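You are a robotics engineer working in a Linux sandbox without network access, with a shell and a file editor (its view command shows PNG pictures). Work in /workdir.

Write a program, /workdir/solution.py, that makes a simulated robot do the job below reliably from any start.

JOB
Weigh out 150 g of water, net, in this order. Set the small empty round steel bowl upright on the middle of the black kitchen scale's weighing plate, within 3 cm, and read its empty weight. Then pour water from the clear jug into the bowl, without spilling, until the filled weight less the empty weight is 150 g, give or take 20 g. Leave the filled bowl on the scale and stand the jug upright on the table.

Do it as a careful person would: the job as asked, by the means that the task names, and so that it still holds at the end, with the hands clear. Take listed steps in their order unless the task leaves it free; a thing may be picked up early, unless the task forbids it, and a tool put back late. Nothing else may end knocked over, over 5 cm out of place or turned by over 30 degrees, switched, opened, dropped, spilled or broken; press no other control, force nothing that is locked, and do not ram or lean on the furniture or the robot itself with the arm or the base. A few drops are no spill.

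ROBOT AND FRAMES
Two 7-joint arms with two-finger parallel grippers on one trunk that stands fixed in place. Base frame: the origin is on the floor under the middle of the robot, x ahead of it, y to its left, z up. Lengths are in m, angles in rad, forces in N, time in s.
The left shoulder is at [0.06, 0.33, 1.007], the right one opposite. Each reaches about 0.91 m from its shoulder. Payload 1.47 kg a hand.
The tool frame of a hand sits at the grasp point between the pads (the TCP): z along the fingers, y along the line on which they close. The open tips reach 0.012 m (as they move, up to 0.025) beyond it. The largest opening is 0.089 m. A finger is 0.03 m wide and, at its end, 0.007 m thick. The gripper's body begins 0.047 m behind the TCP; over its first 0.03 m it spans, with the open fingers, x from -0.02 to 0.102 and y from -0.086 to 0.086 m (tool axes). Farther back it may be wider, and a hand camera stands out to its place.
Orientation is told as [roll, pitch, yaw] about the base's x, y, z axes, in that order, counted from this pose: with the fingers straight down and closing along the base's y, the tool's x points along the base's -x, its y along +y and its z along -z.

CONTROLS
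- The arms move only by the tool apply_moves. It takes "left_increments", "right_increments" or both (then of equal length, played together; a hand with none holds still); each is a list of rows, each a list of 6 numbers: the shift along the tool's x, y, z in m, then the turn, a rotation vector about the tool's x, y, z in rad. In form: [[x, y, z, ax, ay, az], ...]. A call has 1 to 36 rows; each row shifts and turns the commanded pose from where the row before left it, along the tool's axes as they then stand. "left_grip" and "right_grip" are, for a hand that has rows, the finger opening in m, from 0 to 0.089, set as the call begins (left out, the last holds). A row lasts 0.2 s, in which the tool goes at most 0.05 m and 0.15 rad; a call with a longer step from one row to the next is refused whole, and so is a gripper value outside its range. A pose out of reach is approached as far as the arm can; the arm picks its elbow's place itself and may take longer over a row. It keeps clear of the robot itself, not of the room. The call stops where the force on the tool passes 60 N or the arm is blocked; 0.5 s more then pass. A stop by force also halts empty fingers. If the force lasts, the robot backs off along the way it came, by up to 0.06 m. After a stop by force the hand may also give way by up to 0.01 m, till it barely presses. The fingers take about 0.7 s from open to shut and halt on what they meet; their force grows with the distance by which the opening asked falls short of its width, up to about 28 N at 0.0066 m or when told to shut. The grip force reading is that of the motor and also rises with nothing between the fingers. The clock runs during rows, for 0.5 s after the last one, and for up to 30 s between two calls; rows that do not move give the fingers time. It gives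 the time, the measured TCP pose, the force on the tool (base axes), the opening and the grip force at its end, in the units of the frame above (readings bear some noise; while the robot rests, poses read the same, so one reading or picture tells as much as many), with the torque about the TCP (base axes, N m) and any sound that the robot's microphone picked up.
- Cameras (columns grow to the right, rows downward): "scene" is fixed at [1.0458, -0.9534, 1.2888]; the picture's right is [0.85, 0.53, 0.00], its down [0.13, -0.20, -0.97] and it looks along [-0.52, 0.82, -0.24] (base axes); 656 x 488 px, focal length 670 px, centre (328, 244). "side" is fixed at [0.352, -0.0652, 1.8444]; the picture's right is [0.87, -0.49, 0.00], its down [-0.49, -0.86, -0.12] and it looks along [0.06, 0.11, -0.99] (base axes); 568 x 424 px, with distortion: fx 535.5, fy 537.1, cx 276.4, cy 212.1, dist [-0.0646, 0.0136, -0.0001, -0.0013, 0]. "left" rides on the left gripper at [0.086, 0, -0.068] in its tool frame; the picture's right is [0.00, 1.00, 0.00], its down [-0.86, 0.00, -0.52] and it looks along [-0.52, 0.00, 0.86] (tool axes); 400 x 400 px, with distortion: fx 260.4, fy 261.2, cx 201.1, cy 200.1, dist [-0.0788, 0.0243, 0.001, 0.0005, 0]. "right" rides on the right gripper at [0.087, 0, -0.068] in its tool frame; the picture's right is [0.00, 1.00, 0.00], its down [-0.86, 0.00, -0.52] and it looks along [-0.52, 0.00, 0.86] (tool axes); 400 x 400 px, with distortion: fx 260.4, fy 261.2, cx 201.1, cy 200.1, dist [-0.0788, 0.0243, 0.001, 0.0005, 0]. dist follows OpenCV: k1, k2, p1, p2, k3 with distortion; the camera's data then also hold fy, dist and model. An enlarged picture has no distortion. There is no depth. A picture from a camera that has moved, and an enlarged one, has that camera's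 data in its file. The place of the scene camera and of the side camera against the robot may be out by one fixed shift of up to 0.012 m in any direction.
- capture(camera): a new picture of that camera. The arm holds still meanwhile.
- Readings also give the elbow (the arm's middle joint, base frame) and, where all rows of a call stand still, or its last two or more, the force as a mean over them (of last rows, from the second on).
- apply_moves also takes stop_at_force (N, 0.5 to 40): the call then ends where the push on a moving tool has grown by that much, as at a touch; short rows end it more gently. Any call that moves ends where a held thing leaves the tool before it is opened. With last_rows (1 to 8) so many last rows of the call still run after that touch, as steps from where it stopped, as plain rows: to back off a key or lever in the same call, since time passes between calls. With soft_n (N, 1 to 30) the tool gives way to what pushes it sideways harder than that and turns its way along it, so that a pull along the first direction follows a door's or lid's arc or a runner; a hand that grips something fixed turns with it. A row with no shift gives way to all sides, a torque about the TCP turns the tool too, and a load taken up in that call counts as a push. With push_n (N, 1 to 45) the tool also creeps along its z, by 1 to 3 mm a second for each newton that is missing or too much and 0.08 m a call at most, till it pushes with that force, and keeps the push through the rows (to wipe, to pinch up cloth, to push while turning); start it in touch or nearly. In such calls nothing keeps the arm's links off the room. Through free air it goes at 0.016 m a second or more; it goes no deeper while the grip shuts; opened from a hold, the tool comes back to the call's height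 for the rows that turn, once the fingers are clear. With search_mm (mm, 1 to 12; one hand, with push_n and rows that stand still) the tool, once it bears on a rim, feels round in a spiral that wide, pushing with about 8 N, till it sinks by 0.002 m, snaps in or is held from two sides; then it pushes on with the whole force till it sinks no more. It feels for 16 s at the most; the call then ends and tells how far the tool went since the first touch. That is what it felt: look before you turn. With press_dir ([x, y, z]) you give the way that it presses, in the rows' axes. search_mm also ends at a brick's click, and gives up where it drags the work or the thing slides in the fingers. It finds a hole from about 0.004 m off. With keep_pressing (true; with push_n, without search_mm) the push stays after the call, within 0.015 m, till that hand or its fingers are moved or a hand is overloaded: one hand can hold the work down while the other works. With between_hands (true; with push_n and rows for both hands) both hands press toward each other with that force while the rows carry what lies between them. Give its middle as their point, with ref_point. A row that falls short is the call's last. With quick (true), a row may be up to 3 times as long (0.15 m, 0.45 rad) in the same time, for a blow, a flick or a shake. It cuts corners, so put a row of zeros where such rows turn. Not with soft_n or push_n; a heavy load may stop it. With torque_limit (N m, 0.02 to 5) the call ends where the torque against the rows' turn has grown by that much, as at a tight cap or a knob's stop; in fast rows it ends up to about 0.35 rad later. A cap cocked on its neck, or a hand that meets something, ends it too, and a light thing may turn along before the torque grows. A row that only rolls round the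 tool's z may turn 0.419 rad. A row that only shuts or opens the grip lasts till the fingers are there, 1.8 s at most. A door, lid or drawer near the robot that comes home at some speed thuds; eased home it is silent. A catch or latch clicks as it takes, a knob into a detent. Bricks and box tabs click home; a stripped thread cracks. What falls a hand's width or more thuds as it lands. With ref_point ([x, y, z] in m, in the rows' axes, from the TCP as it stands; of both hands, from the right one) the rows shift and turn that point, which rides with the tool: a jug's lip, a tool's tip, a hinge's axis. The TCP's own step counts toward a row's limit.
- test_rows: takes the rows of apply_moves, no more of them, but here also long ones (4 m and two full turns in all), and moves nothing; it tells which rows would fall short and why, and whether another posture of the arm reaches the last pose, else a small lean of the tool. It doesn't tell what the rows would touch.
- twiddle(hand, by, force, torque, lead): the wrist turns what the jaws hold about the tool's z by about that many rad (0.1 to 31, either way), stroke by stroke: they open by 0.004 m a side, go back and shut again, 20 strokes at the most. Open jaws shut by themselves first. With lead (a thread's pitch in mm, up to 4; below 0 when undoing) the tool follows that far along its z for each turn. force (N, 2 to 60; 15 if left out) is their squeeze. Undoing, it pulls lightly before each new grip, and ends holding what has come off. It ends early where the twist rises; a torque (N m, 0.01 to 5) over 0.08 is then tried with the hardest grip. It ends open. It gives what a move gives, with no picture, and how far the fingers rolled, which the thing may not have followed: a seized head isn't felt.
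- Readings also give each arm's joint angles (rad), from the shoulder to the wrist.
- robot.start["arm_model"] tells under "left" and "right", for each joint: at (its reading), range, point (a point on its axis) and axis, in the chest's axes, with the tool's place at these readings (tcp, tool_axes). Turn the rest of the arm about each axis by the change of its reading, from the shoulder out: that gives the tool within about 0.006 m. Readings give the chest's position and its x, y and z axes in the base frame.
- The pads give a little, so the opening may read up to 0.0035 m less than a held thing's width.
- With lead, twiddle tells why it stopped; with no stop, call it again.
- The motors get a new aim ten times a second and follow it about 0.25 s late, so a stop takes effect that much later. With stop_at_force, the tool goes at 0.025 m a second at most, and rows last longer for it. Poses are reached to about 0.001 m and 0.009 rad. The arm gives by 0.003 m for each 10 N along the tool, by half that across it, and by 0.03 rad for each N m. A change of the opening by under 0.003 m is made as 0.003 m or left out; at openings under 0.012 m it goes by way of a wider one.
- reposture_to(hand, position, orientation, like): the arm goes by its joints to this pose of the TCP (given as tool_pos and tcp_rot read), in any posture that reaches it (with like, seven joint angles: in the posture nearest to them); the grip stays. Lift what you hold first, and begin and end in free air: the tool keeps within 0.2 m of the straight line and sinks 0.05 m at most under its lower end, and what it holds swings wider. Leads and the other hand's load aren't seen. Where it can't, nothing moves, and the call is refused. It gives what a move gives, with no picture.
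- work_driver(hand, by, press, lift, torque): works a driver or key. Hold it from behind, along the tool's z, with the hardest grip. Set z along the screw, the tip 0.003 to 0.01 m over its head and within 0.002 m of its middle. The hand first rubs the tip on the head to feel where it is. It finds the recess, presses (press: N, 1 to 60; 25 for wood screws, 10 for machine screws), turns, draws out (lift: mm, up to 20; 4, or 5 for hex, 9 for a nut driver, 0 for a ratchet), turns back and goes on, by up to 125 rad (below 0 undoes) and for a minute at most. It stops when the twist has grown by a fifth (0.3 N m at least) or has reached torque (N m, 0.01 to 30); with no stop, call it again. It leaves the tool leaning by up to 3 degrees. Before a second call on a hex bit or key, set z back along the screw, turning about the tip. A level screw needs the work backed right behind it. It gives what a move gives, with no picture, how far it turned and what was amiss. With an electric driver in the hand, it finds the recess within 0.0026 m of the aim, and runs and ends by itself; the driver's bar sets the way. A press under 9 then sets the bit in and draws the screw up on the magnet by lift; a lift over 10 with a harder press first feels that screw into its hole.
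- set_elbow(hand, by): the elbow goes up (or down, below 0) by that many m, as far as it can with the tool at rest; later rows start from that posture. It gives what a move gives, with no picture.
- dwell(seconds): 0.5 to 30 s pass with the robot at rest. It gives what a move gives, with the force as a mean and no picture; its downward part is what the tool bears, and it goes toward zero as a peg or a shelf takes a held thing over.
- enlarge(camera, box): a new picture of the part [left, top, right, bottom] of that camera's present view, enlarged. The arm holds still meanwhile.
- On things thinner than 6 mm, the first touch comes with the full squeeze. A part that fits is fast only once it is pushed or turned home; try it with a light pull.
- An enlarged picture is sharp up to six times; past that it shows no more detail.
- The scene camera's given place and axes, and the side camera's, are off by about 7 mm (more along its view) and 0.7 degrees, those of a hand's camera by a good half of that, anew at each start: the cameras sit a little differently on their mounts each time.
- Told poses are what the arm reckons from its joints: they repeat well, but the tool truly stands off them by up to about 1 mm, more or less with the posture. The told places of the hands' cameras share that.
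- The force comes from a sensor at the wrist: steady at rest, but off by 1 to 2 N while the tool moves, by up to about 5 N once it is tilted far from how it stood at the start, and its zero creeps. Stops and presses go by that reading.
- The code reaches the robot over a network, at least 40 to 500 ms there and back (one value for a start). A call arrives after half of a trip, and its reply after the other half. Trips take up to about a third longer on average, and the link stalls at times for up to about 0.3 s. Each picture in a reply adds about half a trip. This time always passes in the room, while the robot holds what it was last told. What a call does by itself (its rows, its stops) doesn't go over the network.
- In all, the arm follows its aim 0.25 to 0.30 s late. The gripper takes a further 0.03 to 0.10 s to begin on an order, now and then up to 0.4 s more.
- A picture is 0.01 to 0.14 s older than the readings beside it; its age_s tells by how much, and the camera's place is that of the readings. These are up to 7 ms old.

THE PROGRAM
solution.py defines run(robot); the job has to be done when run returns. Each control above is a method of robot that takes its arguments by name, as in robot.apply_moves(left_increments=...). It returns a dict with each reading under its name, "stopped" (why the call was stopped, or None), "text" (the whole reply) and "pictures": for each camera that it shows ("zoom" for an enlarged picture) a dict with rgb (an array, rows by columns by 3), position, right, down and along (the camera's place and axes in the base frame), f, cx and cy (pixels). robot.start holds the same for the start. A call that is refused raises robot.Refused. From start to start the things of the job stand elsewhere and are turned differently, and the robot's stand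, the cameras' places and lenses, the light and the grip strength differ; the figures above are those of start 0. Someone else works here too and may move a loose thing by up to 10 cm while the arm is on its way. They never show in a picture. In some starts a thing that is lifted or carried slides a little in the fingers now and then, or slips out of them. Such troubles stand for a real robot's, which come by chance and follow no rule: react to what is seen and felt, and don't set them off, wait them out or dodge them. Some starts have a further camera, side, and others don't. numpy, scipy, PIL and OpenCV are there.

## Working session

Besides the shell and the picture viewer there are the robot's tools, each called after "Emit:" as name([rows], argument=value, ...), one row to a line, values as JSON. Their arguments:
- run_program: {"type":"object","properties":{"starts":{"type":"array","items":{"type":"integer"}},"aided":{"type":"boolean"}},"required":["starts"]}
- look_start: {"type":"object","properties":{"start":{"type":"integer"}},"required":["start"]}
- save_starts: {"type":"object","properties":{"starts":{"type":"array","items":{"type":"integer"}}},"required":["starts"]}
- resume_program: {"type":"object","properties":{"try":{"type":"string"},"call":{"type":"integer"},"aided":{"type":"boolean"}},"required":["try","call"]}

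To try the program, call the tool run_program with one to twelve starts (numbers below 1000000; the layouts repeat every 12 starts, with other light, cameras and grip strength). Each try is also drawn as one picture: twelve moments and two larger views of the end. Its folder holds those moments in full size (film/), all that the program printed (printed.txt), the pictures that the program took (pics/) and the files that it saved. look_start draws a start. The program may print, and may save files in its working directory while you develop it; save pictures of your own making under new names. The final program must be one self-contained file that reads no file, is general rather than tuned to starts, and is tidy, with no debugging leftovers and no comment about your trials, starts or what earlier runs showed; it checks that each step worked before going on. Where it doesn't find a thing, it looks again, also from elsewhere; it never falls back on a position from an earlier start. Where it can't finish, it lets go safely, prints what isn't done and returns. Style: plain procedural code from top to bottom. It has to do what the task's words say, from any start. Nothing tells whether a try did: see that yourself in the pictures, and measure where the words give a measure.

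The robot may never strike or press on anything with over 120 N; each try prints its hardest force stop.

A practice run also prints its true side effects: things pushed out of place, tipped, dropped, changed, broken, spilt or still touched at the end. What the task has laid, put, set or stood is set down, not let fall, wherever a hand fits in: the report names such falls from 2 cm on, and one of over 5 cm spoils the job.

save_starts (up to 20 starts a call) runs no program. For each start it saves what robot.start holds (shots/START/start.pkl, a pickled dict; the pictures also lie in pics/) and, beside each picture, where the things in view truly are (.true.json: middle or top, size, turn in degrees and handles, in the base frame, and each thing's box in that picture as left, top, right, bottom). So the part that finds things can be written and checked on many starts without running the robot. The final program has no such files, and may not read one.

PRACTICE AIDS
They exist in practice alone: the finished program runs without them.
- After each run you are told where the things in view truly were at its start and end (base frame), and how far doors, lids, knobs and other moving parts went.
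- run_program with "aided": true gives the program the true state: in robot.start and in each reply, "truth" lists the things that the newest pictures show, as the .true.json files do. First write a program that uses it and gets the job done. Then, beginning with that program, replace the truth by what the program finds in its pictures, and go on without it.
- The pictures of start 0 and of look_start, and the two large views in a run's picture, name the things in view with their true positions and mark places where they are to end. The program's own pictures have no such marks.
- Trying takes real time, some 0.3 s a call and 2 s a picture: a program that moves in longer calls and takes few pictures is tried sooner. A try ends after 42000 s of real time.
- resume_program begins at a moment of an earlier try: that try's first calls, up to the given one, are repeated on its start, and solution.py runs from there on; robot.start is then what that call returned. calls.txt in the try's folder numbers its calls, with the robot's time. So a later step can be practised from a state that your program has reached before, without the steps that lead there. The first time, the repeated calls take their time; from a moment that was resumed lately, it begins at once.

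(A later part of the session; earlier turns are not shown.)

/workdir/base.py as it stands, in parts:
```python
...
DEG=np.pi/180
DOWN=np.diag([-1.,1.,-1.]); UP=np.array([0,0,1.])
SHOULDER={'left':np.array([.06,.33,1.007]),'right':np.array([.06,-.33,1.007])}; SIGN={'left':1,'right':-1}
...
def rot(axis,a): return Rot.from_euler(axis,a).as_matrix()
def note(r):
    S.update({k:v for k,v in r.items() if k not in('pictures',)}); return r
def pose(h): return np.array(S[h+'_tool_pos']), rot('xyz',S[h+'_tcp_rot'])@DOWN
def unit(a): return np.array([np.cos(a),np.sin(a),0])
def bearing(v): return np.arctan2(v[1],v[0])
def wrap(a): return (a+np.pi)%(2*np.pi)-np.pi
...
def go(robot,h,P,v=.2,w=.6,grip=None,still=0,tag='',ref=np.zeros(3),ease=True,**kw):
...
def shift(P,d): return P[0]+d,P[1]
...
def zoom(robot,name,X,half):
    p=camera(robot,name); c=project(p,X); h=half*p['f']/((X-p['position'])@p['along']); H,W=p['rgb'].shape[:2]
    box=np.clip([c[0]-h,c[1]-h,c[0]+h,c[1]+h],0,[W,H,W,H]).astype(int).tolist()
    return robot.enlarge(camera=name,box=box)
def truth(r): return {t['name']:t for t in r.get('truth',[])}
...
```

```bash
cd /workdir && ls && cat base.py && cat kin.py
```

```text
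base.py
exp1.py
exp2.py
exp3.py
exp4.py
exp5.py
kin.py
lib0.py
mont.py
pics
runs
sh.sh
shots
solution.py
start0
t.py
v
import numpy as np, pickle
from scipy.spatial.transform import Rotation as Rot
DEG=np.pi/180
DOWN=np.diag([-1.,1.,-1.]); UP=np.array([0,0,1.])
SHOULDER={'left':np.array([.06,.33,1.007]),'right':np.array([.06,-.33,1.007])}; SIGN={'left':1,'right':-1}
S={}
def rot(axis,a): return Rot.from_euler(axis,a).as_matrix()
def note(r):
    S.update({k:v for k,v in r.items() if k not in('pictures',)}); return r
def pose(h): return np.array(S[h+'_tool_pos']), rot('xyz',S[h+'_tcp_rot'])@DOWN
def unit(a): return np.array([np.cos(a),np.sin(a),0])
def bearing(v): return np.arctan2(v[1],v[0])
def wrap(a): return (a+np.pi)%(2*np.pi)-np.pi
def angles(h,P,q7):
    a=Rot.from_matrix(P[1]@DOWN).as_euler('xyz'); mid=bearing(P[0]-SHOULDER[h])+SIGN[h]*(np.pi+q7)
    a[2]=mid+wrap(a[2]-mid); return a
def stretch(h,P):
    v=P[0]-.247*P[1][:,2]-SHOULDER[h]; a=v@P[1][:,2]
    return np.hypot(a,np.sqrt(v@v-a*a)-.076)
def go(robot,h,P,v=.2,w=.6,grip=None,still=0,tag='',ref=np.zeros(3),ease=True,**kw):
    p,R=pose(h); rows=[]
    if P is not None:
        a0=angles(h,(p,R),S[h+'_joint angles'][6]); a1=angles(h,P,8*DEG)
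        c0=p+R@ref; c1=P[0]+P[1]@ref; turn=np.abs(a1-a0).sum()
        n=max(1,int(np.ceil(max((np.linalg.norm(c1-c0)+turn*np.linalg.norm(ref))/v,turn/w)/.2)))
        st=np.convolve(np.ones(n),np.ones(3 if ease else 1))
        for t in np.cumsum(st)/st.sum():
            Q=rot('xyz',a0+t*(a1-a0))@DOWN; q=c0+t*(c1-c0)-Q@ref
            rows.append([*(R.T@(q-p)),*Rot.from_matrix(R.T@Q).as_rotvec()]); p,R=q,Q
    rows=np.array(rows+[[0]*6]*still).tolist()
    if grip is not None: kw[h+'_grip']=grip
    for i in range(0,len(rows),36):
        r=note(robot.apply_moves(**{h+'_increments':rows[i:i+36]},**kw))
        if r['stopped']: break
    p,R=pose(h)
    e=(round(np.linalg.norm(p-P[0])*1000,1),round(Rot.from_matrix(R@P[1].T).magnitude()/DEG,1),'d %.3f'%stretch(h,P)) if P else ''
    extra=[l for l in r['text'].split('\n') if not l.startswith(('clock','left_','right_','chest')) and 'allow a turn' not in l]
    print(tag,h[0],r['clock'],'err',*e,'F',r[h+'_ft_force'],'T',r[h+'_ft_torque'],'gap',r[h+'_finger_gap'],'q',np.round(r[h+'_joint angles'],1).tolist(),'elb',np.round(r[h+'_elbow'],2).tolist(),r['stopped'] or '',extra or '')
    return r
def shift(P,d): return P[0]+d,P[1]
def project(p,X):
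    d=np.asarray(X,float)-p['position']; z=d@p['along']
    x=(d@p['right'])/z; y=(d@p['down'])/z
    if 'dist' in p:
        k1,k2,p1,p2,k3=p['dist']; r2=x*x+y*y; g=1+k1*r2+k2*r2*r2+k3*r2**3
        x,y=x*g+2*p1*x*y+p2*(r2+2*x*x), y*g+p1*(r2+2*y*y)+2*p2*x*y
    return np.stack([p['cx']+p['f']*x,p['cy']+p.get('fy',p['f'])*y],-1)
def camera(robot,name):
    p=dict(robot.start['pictures'][name])
    if name in('left','right'):
        p0=np.array(robot.start[name+'_tool_pos']); R0=Rot.from_euler('xyz',robot.start[name+'_tcp_rot']).as_matrix()@DOWN
        q,Q=pose(name); M=Q@R0.T
        p['position']=q+M@(p['position']-p0)
        for k in('right','down','along'): p[k]=M@p[k]
    return p
def zoom(robot,name,X,half):
    p=camera(robot,name); c=project(p,X); h=half*p['f']/((X-p['position'])@p['along']); H,W=p['rgb'].shape[:2]
    box=np.clip([c[0]-h,c[1]-h,c[0]+h,c[1]+h],0,[W,H,W,H]).astype(int).tolist()
    return robot.enlarge(camera=name,box=box)
def truth(r): return {t['name']:t for t in r.get('truth',[])}
def aim(target,az,el,dist):
    "hand pose whose camera looks at target, heading az, el below the horizon"
    R=rot('z',az)@rot('y',el-np.radians(58.8))@DOWN
    along=R@np.array([-.518,0,.855])
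    return target-along*dist-R@np.array([.087,0,-.069]),R
import numpy as np, pickle
from scipy.spatial.transform import Rotation as Rot
from scipy.optimize import least_squares
d=pickle.load(open('/workdir/shots/0/start.pkl','rb')); AM=d['arm_model']; CH=np.array([0,0,1.007])
def fk(h,q):
    m=AM[h]; R=np.eye(3); t=np.zeros(3); pts=[]; ax=[]
    for a,p,at,qi in zip(m['axis'],m['point'],m['at'],q):
        p=np.array(p); pts.append(R@p+t+CH); ax.append(R@np.array(a)); M=Rot.from_rotvec(np.array(a)*(qi-at)).as_matrix()
        t=t+R@(p-M@p); R=R@M
    return R@m['tcp']+t+CH,R@np.array(m['tool_axes']).T,np.array(pts),np.array(ax)
def ik(h,P,q0,w=.02):
    lo,hi=np.array(AM[h]['range']).T
    def f(q):
        p,R,pts,_=fk(h,q); return np.r_[(p-P[0])*5,Rot.from_matrix(R@P[1].T).as_rotvec(),w*(q-q0)]
    r=least_squares(f,np.clip(q0,lo+.01,hi-.01),bounds=(lo,hi)); return r.x,np.linalg.norm(r.fun[:6])
```

```bash
cd /workdir && cat exp3.py && cat exp5.py && cat t.py && cat lib0.py && cat sh.sh && cat mont.py
```

```text
HAND=np.array([(x,y,z) for x in(-.035,.035) for y in(-.08,0,.08) for z in(-.035,-.09,-.15)]+[(x,y,z) for x in(-.015,.015) for y in(-.045,.045) for z in(-.01,.024)]+[(x,y,z) for x in(.07,.12) for y in(-.02,.02) for z in(-.05,-.1)])
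def clearance(P,obst):
    X=P[0]+HAND@P[1].T
    return min(np.maximum(np.linalg.norm(X[:,:2]-c[:2],axis=1)-r,X[:,2]-c[2]).min() for c,r in obst)
def rimgrip(c,a,flip,tau):
    return c+unit(a)*.081+UP*(.081-.003), rot('z',a)@rot('y',4*DEG)@rot('x',tau)@rot('z',flip*np.pi/2)@DOWN
def plan(bowl,pan,obst):
    best=(-9,)
    for h in('left','right'):
        for flip in(1,-1):
            for tau in np.array([0,-20,20])*DEG:
                res=[]
                for c,lift in((bowl,.06),(pan,.04)):
                    o=[]
                    for a in np.arange(0,360,10)*DEG:
                        P=rimgrip(c,a,flip,tau); q7=wrap(bearing(-P[1][:,0])-bearing(P[0]-SHOULDER[h])-np.pi)
                        m=np.array([.635-stretch(h,shift(P,UP*.15)),clearance(P,obst),(150*DEG-abs(q7))*.2])
                        o.append((-np.exp(-m/.025).sum(),a,m))
                    res.append(max(o,key=lambda t:t[0]))
                sc=res[0][0]+res[1][0]-abs(tau)*.3
                if sc>best[0]: best=(sc,h,flip,tau,res)
    return best
def run(robot):
    note(robot.start); T=truth(robot.start)
    def look():
        T.update(truth(robot.capture(camera='scene')))
        print('   ',{n[:5]:(t['centre'],t['yaw'],t['tilt']) for n,t in T.items() if n in('steel bowl','drinking water jug')})
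    z0=T['steel bowl']['foot_top_z'][0]
    def jug():
        J=T['drinking water jug']; a=J['yaw']*DEG+np.pi
        return np.array([*J['centre'][:2],z0])+unit(a)*.0125,a
    pan=np.array(T['portion scale pan']['top'])
    PARK={'left':(np.array([.33,.30,1.25]),rot('z',90*DEG)@DOWN),'right':(np.array([.33,-.33,1.25]),rot('z',-60*DEG)@DOWN)}
    for h in PARK: go(robot,h,PARK[h])
    for i in range(3):
        bowl=np.array([*T['steel bowl']['centre'][:2],z0]); base,a=jug(); top=base+UP*.145
        obst=[(top,.062),(top+unit(a)*.055,.02),(top-unit(a)*.08,.022)]
        sc,h,flip,tau,res=plan(bowl,pan,obst); print(sc,h,flip,tau,res)
        P=rimgrip(bowl,res[0][1],flip,tau); Q=rimgrip(pan,res[1][1],flip,tau)
        go(robot,h,shift(P,UP*.15),grip=.05)
        go(robot,h,shift(P,-P[1][:,2]*.05)); look()
        if np.linalg.norm(T['steel bowl']['centre'][:2]-bowl[:2])>.004:
            print('MOVED'); go(robot,h,shift(P,UP*.15)); go(robot,h,PARK[h]); continue
        go(robot,h,P,v=.08)
        go(robot,h,None,grip=0,still=1,tag='shut')
        r=go(robot,h,shift(P,UP*.05),v=.06,still=3,tag='lift'); look()
        if r[h+'_finger_gap']>.005: break
        print('LOST'); go(robot,h,shift(P,UP*.15),grip=.05); look()
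    go(robot,h,shift(P,UP*.17),v=.12)
    go(robot,h,shift(Q,UP*.15),v=.12)
    go(robot,h,shift(Q,UP*.02),v=.1,still=3,tag='over'); look()
    go(robot,h,shift(Q,-UP*.01),v=.015,stop_at_force=3,tag='down'); print(pose(h)[0]-Q[0])
    go(robot,h,None,grip=.05,still=1,tag='open')
    go(robot,h,shift(Q,-Q[1][:,2]*.05),v=.1); go(robot,h,shift(Q,UP*.15)); go(robot,h,PARK[h],grip=.089); look()
    disp=pan+rot('z',DEG*T['portion scale pan']['yaw'])@np.array([0,-.105,0])
    go(robot,'right',aim(disp,bearing(disp-EYE),np.arcsin((EYE-disp)[2]/np.linalg.norm(disp-EYE)),np.linalg.norm(disp-EYE)))
    zoom(robot,'right',disp,.05); pan[:2]=T['steel bowl']['centre'][:2]
    GJ=np.array([-.072,0,.125]); RJ=rot('y',-8*DEG)@DOWN; LIP=np.array([.074,0,.145]); tl=RJ.T@(LIP-GJ); tc=RJ.T@(UP*.07-GJ)
    def H(base,a,th=0,ref=np.zeros(3),roll=0):
        M=rot('z',a)@rot('y',th)@rot('z',roll); return base+M@(GJ-ref), M@RJ
    for i in range(3):
        base,a=jug(); s=unit(a); P=H(base,a)
        go(robot,'left',shift(P,UP*.15-s*.012),grip=.05)
        go(robot,'left',shift(P,UP*.06-s*.012)); look()
        if np.linalg.norm(jug()[0]-base)>.004:
            print('MOVED'); go(robot,'left',shift(P,UP*.15)); continue
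        go(robot,'left',shift(P,-s*.012),v=.08)
        r0=go(robot,'left',None,grip=.03,still=3)
        P=shift(P,s*.005)
        go(robot,'left',P,v=.02); look()
        go(robot,'left',None,grip=0,still=1,tag='shut')
        r=go(robot,'left',shift(P,UP*.03),v=.04,still=4,tag='lift'); look()
        if r['left_finger_gap']>.005: break
        print('LOST'); go(robot,'left',shift(P,UP*.15),grip=.05); look()
    go(robot,'left',shift(P,UP*.13),v=.08,still=4,tag='up')
    AZ=118*DEG
    def pour(th):
        for back in np.arange(0,.2,.005):
            s=unit(AZ); lip=pan-s*OFF+unit(bearing(SHOULDER['left']-pan))*back
            M=rot('z',AZ)@rot('y',th)
            X=np.array([(.05+.01*t)*unit(b)+UP*.145*t-LIP for t in np.linspace(0,1,60) for b in np.arange(-90,91,10)*DEG]+[[0,0,0]])@M.T
            inside=np.linalg.norm((X+lip-pan)[:,:2],axis=1)<.092
            lip[2]=pan[2]+.081+CLR-X[inside,2].min(initial=0)
            P=H(lip,AZ,th,LIP)
            if stretch('left',P)<.625: break
        print('back',back,'lip over rim',lip[2]-pan[2]-.081)
        return P
    th=45*DEG
    stage=np.array([.45,.12,z0+.13])
    go(robot,'left',H(stage,AZ),v=.1,w=.5,ref=tc,tag='stage')
    go(robot,'left',H(stage+UP*.07,AZ,th,UP*.07),v=.1,w=.2,ref=tc,tag='pretilt'); look()
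    go(robot,'left',pour(th),v=.06,w=.2,ref=tl,tag='at'); look()
    f0=robot.dwell(seconds=2)['left_ft_force'][2]
    for d in list(np.arange(50,85,STEP)):
        r=go(robot,'left',pour(d*DEG),v=.06,w=.1,ref=tl,tag=f'pour{d}',ease=False,still=2)
        zoom(robot,'right',disp,.05)
        if r['left_ft_force'][2]-f0>1.35: break
    zoom(robot,'right',pan+UP*.08,.15)
    go(robot,'left',pour(th),v=.1,w=.3,ref=tl,tag='back')
    zoom(robot,'right',pan,.25); zoom(robot,'side',pan,.25)
    go(robot,'left',H(stage+UP*.07,AZ,th,UP*.07),v=.1,w=.2,ref=tc)
    go(robot,'left',H(stage,AZ),v=.1,w=.3,ref=tc,tag='stage')
    go(robot,'left',shift(P,UP*.13),v=.1,w=.5,ref=tc,still=4)
    go(robot,'left',shift(P,UP*.03),v=.08); look()
    go(robot,'left',shift(P,-UP*.01),v=.015,stop_at_force=4,tag='down'); print(pose('left')[0]-P[0])
    go(robot,'left',None,grip=.05,still=1,tag='open')
    go(robot,'left',shift(P,-s*.012),v=.05); go(robot,'left',shift(P,-s*.012+UP*.15))
    zoom(robot,'right',disp,.05)
OFF=.035; CLR=.012; STEP=2
EYE=np.array([.33,-.38,1.22])
def run(robot):
    note(robot.start); T=truth(robot.start)
    z0=T['steel bowl']['foot_top_z'][0]
    def jug():
        J=truth(robot.capture(camera='scene'))['drinking water jug']; a=J['yaw']*DEG+np.pi
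        return np.array([*J['centre'][:2],z0])+unit(a)*.0125,a
    GJ=np.array([-.072,0,.125]); RJ=rot('y',-8*DEG)@DOWN
    def H(base,a,th=0,ref=np.zeros(3),roll=0):
        M=rot('z',a)@rot('y',th)@rot('z',roll); return base+M@(GJ-ref), M@RJ
    go(robot,'left',(np.array([.4,.2,1.2]),rot('z',90*DEG)@DOWN))
    def show(r,tag):
        J=truth(r).get('drinking water jug'); p,R=pose('left')
        f=lambda X:np.round((RJ@R.T@(np.array(X)-p)+GJ)*1000).astype(int).tolist()
        if J: print(tag,r['clock'],f(J['centre']),f(J['handles'][0]),J['tilt'],r['left_finger_gap'],r['left_ft_force'][2],'%.2f'%(R.T@r['left_ft_torque'])[1],(r['stopped'] or '')[:50])
        else: print(tag,'no truth')
    for i in range(3):
        base,a=jug(); s=unit(a); P=H(base,a)
        go(robot,'left',shift(P,UP*.1-s*.012),grip=.05)
        go(robot,'left',shift(P,-s*.012),v=.08)
        go(robot,'left',None,grip=.03,still=1)
        P=shift(P,s*.004)
        go(robot,'left',P,v=.02)
        show(go(robot,'left',None,grip=0,still=1),'shut')
        for z in (.015,.03,.06,.09,.12,.15,.12,.15,.12,.15,.09):
            r=go(robot,'left',shift(P,UP*z),v=.05,still=2); show(r,z)
            if r['stopped']: break
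        if not r['stopped']: go(robot,'left',P,v=.025,stop_at_force=5)
        go(robot,'left',None,grip=.05,still=1)
        go(robot,'left',shift(pose('left'),UP*.1-s*.01))
from kin import *; from base import *
np.set_printoptions(precision=2,suppress=True,linewidth=200)
GJ=np.array([-.093,.008,.105]); RJ=np.array([[0,0,1],[-1,0,0],[0,-1,0.]]).T; print(np.linalg.det(RJ)); LIP=np.array([.074,0,.145])
def H(base,a,th=0,ref=np.zeros(3)):
    M=rot('z',a)@rot('y',th); return base+M@(GJ-ref), M@RJ
for pan in ([.582,.127],[.70,.043],[.59,.04],[.643,.272]):
  pan=np.array([*pan,.836])
  for az in (15,30,45,60):
    s=unit(az*DEG); P0=H(pan-s*.2-UP*.018,az*DEG); P1=H(pan-s*.035+UP*.1,az*DEG,80*DEG,LIP)
    for q5 in (2.4,-2.4):
        a=-bearing(P0[0]-.247*P0[1][:,2]-SHOULDER['left'])
        q,e=min((ik('left',P0,np.array([a,0,0,2.6,q5,1.2,q7])) for q7 in(-2,0,2)),key=lambda t:t[1]); q1,e1=ik('left',P1,q)
        pts=fk('left',q)[2]
        if e<.03: print(pan[:2],az,q,'%.3f'%e,'elb',pts[3],'wr',pts[5],'|',q1,'%.3f'%e1)
import pickle, json, glob, numpy as np
def load(s):
    d=pickle.load(open(f'/workdir/shots/{s}/start.pkl','rb'))
    T={}
    for f in glob.glob(f'/workdir/shots/{s}/pics/*.true.json'):
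        for t in json.load(open(f))['things']: T[t['name']]=t
    return d,T
import cv2
def project(p,X):
    d=np.asarray(X,float)-p['position']; z=d@p['along']
    x=(d@p['right'])/z; y=(d@p['down'])/z
    if 'dist' in p:
        k1,k2,p1,p2,k3=p['dist']; r2=x*x+y*y; g=1+k1*r2+k2*r2*r2+k3*r2**3
        x,y=x*g+2*p1*x*y+p2*(r2+2*x*x), y*g+p1*(r2+2*y*y)+2*p2*x*y
    return np.stack([p['cx']+p['f']*x,p['cy']+p.get('fy',p['f'])*y],-1)
def ray(p,u,v):
    if 'dist' in p:
        K=np.array([[p['f'],0,p['cx']],[0,p['fy'],p['cy']],[0,0,1]])
        x,y=cv2.undistortPoints(np.array([[[u,v]]],float),K,np.array(p['dist'],float))[0,0]
    else: x,y=(u-p['cx'])/p['f'],(v-p['cy'])/p['f']
    return p['along']+x*p['right']+y*p['down']
def onz(p,u,v,z):
    d=ray(p,u,v); return p['position']+d*(z-p['position'][2])/d[2]
def ortho(p,z,x0,x1,y0,y1,res):
    xs=np.arange(x1,x0,-res); ys=np.arange(y1,y0,-res)
    X,Y=np.meshgrid(xs,ys,indexing='ij')
    uv=project(p,np.stack([X,Y,np.full_like(X,z)],-1)).astype(np.float32)
    return cv2.remap(p['rgb'],uv[...,0],uv[...,1],cv2.INTER_LINEAR)
def loadpic(f):
    p=json.load(open(f[:-4]+'.json'))
    p={k:(np.array(v) if isinstance(v,list) else v) for k,v in p.items()}
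    p['rgb']=cv2.imread(f)[...,::-1].copy(); return p
#!/bin/bash
sed -E "s/ T \[[^]]*\]//; s/stopped in row ([0-9]+) \((left|right) hand\): the force on the tool changed.*/STOP\1/; s/\['hardest press.*//; s/np.float64//g" $1 | cut -c1-${2:-190}
import sys, cv2, numpy as np, glob
def mont(files,out,cols=3,w=600,h=None,label=True):
    ims=[]
    for f in files:
        im=cv2.imread(f) if isinstance(f,str) else f
        if h is None: h=int(w*im.shape[0]/im.shape[1])
        s=min(w/im.shape[1],h/im.shape[0])
        im=cv2.resize(im,None,fx=s,fy=s,interpolation=cv2.INTER_AREA if s<1 else cv2.INTER_CUBIC)
        o=np.zeros((h,w,3),np.uint8); o[:min(h,im.shape[0]),:min(w,im.shape[1])]=im[:h,:w]
        if label and isinstance(f,str): cv2.putText(o,f.split('/')[-1][:-4],(4,16),0,0.5,(0,255,255),1)
        ims.append(o)
    while len(ims)%cols: ims.append(np.zeros_like(ims[0]))
    cv2.imwrite(out,np.vstack([np.hstack(ims[i:i+cols]) for i in range(0,len(ims),cols)]))
if __name__=='__main__':
    mont(sys.argv[4:],sys.argv[1],int(sys.argv[2]),int(sys.argv[3]))
```

View /workdir/start0/pics/000_scene.png

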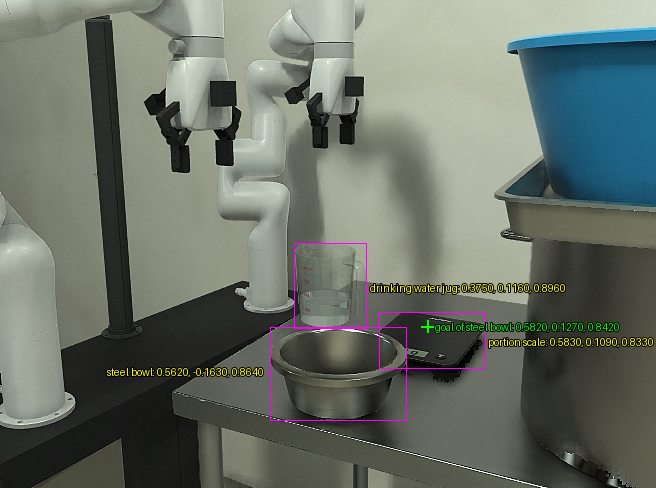

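```bash
cd /workdir && cat > exp6.py <<'EOF'
def run(robot):
    note(robot.start); T=truth(robot.start)
    z0=T['steel bowl']['foot_top_z'][0]; pan=np.array(T['portion scale pan']['top'])
    def jug():
        J=truth(robot.capture(camera='scene')).get('drinking water jug') or truth(robot.capture(camera='side'))['drinking water jug']; a=J['yaw']*DEG+np.pi
        return np.array([*J['centre'][:2],z0])+unit(a)*.0125,a
    TOP=(np.array([-.072,0,.125]),rot('y',-8*DEG)@DOWN)
    HOOK=(np.array([-.093,.006,.107]),np.array([[0,0,1],[-1,0,0],[0,-1,0.]]).T)
    def H(G,base,a,th=0,ref=np.zeros(3)):
        M=rot('z',a)@rot('y',th); return base+M@(G[0]-ref), M@G[1]
    go(robot,'right',(np.array([.33,-.38,1.2]),rot('z',-60*DEG)@DOWN))
    go(robot,'left',(np.array([.4,.2,1.2]),rot('z',90*DEG)@DOWN))
    def show(r,tag,G):
        J=truth(r).get('drinking water jug'); p,R=pose('left')
        f=lambda X:np.round((G[1]@R.T@(np.array(X)-p)+G[0])*1000).astype(int).tolist()
        if J: print('  >>',tag,r['clock'],f(J['centre']),f(J['handles'][0]),J['tilt'],r['left_finger_gap'],r['left_grasp_force'],r['left_ft_force'][2],np.round(R.T@r['left_ft_torque'],2),(r['stopped'] or '')[:50])
        else: print('  >>',tag,'no truth')
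    AZ=np.interp(pan[1],[.04,.27],[5,28])*DEG
    stage=pan-unit(AZ)*.19; stage[2]=z0
    for i in range(3):
        base,a=jug(); s=unit(a); P=H(TOP,base,a)
        if np.linalg.norm(base-stage)<.02 and abs(wrap(a-AZ))<8*DEG: break
        go(robot,'left',shift(P,UP*.1-s*.012),grip=.05)
        go(robot,'left',shift(P,-s*.012),v=.08)
        go(robot,'left',None,grip=.03,still=1)
        P=shift(P,s*.004)
        go(robot,'left',P,v=.02)
        show(go(robot,'left',None,grip=0,still=1),'shut',TOP)
        r=go(robot,'left',shift(P,UP*.014),v=.03,still=2); show(r,'lift',TOP)
        Q=H(TOP,stage,AZ); tc=TOP[1].T@(UP*.07-TOP[0])
        if not r['stopped']: r=go(robot,'left',shift(Q,UP*.014),v=.1,w=.5,ref=tc); show(r,'moved',TOP)
        if not r['stopped']: go(robot,'left',Q,v=.02,stop_at_force=5)
        go(robot,'left',None,grip=.05,still=1)
        go(robot,'left',shift(pose('left'),UP*.15+pose('left')[1][:,0]*.02))
    base,a=jug(); P=H(HOOK,base,a); print('jug',base,a/DEG,'stage',stage)
    A=shift(P,UP*.15-P[1][:,2]*.045)
    q1=-bearing(A[0]-.247*A[1][:,2]-SHOULDER['left'])
    r=note(robot.reposture_to(hand='left',position=A[0].tolist(),orientation=Rot.from_matrix(A[1]@DOWN).as_euler('xyz').tolist(),like=[q1,-.3,0,2.5,2.,1.4,-2.8]))
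    print(r['text'])
    line(robot,'left',shift(P,-P[1][:,2]*.045),grip=.032,v=.1)
    line(robot,'left',P,v=.04,tag='in'); zoom(robot,'scene',P[0],.2)
    show(line(robot,'left',None,grip=0,still=1),'shut',HOOK)
    zoom(robot,'scene',P[0],.12); zoom(robot,'side',P[0],.12);  robot.capture(camera='scene')
    for z in (.015,.03,.06,.09,.12,.15,.12,.15,.12,.15,.09):
        r=line(robot,'left',shift(P,UP*z),v=.05,still=2); show(r,z,HOOK)
        if r['stopped']: break
    if not r['stopped']:
      for th in (20,40,20,0):
        r=line(robot,'left',H(HOOK,base+UP*.16,a,th*DEG,UP*.07),v=.05,w=.2,still=2); show(r,th,HOOK)
        if r['stopped']: break
    zoom(robot,'scene',pose('left')[0],.15)
    show(line(robot,'left',P,v=.025,stop_at_force=5),'down',HOOK)
    line(robot,'left',None,grip=.032,still=1)
    line(robot,'left',shift(P,-P[1][:,2]*.045),v=.05)
    line(robot,'left',A,v=.1)
EOF
cat >> base.py <<'EOF'
def line(robot,h,P,v=.2,w=.6,grip=None,still=0,tag='',ref=np.zeros(3),ease=True,**kw):
    p,R=pose(h); rows=[]
    if P is not None:
        R0=R; rv=Rot.from_matrix(R.T@P[1]).as_rotvec()
        c0=p+R@ref; c1=P[0]+P[1]@ref; turn=np.linalg.norm(rv)
        n=max(1,int(np.ceil(max((np.linalg.norm(c1-c0)+turn*np.linalg.norm(ref))/v,turn/w)/.2)))
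        st=np.convolve(np.ones(n),np.ones(3 if ease else 1))
        for t in np.cumsum(st)/st.sum():
            Q=R0@Rot.from_rotvec(rv*t).as_matrix(); q=c0+t*(c1-c0)-Q@ref
            rows.append([*(R.T@(q-p)),*Rot.from_matrix(R.T@Q).as_rotvec()]); p,R=q,Q
    rows=np.array(rows+[[0]*6]*still).tolist()
    if grip is not None: kw[h+'_grip']=grip
    for i in range(0,len(rows),36):
        r=note(robot.apply_moves(**{h+'_increments':rows[i:i+36]},**kw))
        if r['stopped']: break
    p,R=pose(h)
    e=(round(np.linalg.norm(p-P[0])*1000,1),round(Rot.from_matrix(R@P[1].T).magnitude()/DEG,1)) if P else ''
    extra=[l for l in r['text'].split('\n') if not l.startswith(('clock','left_','right_','chest')) and 'allow a turn' not in l]
    print(tag,h[0],r['clock'],'err',*e,'F',r[h+'_ft_force'],'T',r[h+'_ft_torque'],'gap',r[h+'_finger_gap'],'q',np.round(r[h+'_joint angles'],1).tolist(),'elb',np.round(r[h+'_elbow'],2).tolist(),r['stopped'] or '',extra or '')
    return r
EOF
cat base.py exp6.py > solution.py; python3 -c "
from kin import *
for h in AM: print(h,AM[h])"
```

```text
left {'at': [1.06343, -0.39811, -0.37647, 1.77762, -0.14539, 1.73416, -2.45219], 'range': [[-3.05433, 3.05433], [-2.02458, 2.05949], [-3.05433, 3.05433], [-0.05236, 3.15905], [-3.05433, 3.05433], [-1.65806, 3.10669], [-3.05433, 3.05433]], 'point': [[0.06, 0.33, 0.0], [0.06, 0.33, 0.0], [0.0048, 0.4293, 0.2701], [0.0436, 0.3993, 0.289], [0.3016, 0.2008, 0.4207], [0.3016, 0.2008, 0.4207], [0.3603, 0.1524, 0.3238]], 'axis': [[0.0, 0.0, -1.0], [0.874, 0.4859, 0.0], [0.1883, -0.3388, -0.9218], [0.6481, 0.7481, -0.1425], [-0.7608, 0.628, -0.1635], [0.6365, 0.7713, 0.0004], [-0.0009, 0.0003, 1.0]], 'slides': [False, False, False, False, False, False, False], 'tcp': [0.3604, 0.1524, 0.174], 'tool_axes':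 [[-1.0, 0.0005, -0.0009], [0.0005, 1.0, -0.0003], [0.0009, -0.0003, -1.0]]}
right {'at': [1.13377, -0.56043, -0.42586, 1.897, -0.22602, 1.75947, -2.41798], 'range': [[-3.05433, 3.05433], [-2.02458, 2.05949], [-3.05433, 3.05433], [-0.05236, 3.15905], [-3.05433, 3.05433], [-1.65806, 3.10669], [-3.05433, 3.05433]], 'point': [[0.06, -0.33, 0.0], [0.06, -0.33, 0.0], [-0.0059, -0.4711, 0.2482], [0.0309, -0.4436, 0.2736], [0.2838, -0.2431, 0.4119], [0.2838, -0.2431, 0.4119], [0.3407, -0.1928, 0.3149]], 'axis': [[0.0, 0.0, 1.0], [-0.906, 0.4233, 0.0], [-0.225, -0.4816, 0.847], [-0.677, 0.7024, 0.2196], [0.7359, 0.6507, 0.1872], [-0.6624, 0.7492, -0.0005], [0.0001, -0.0006, -1.0]], 'slides': [False, False, False, False, False, False, False], 'tcp': [0.3407, -0.1929, 0.1651], 'tool_axes': [[-1.0, -0.0003, -0.0001], [-0.0003, 1.0, -0.0006], [0.0001, -0.0006, -1.0]]}
```

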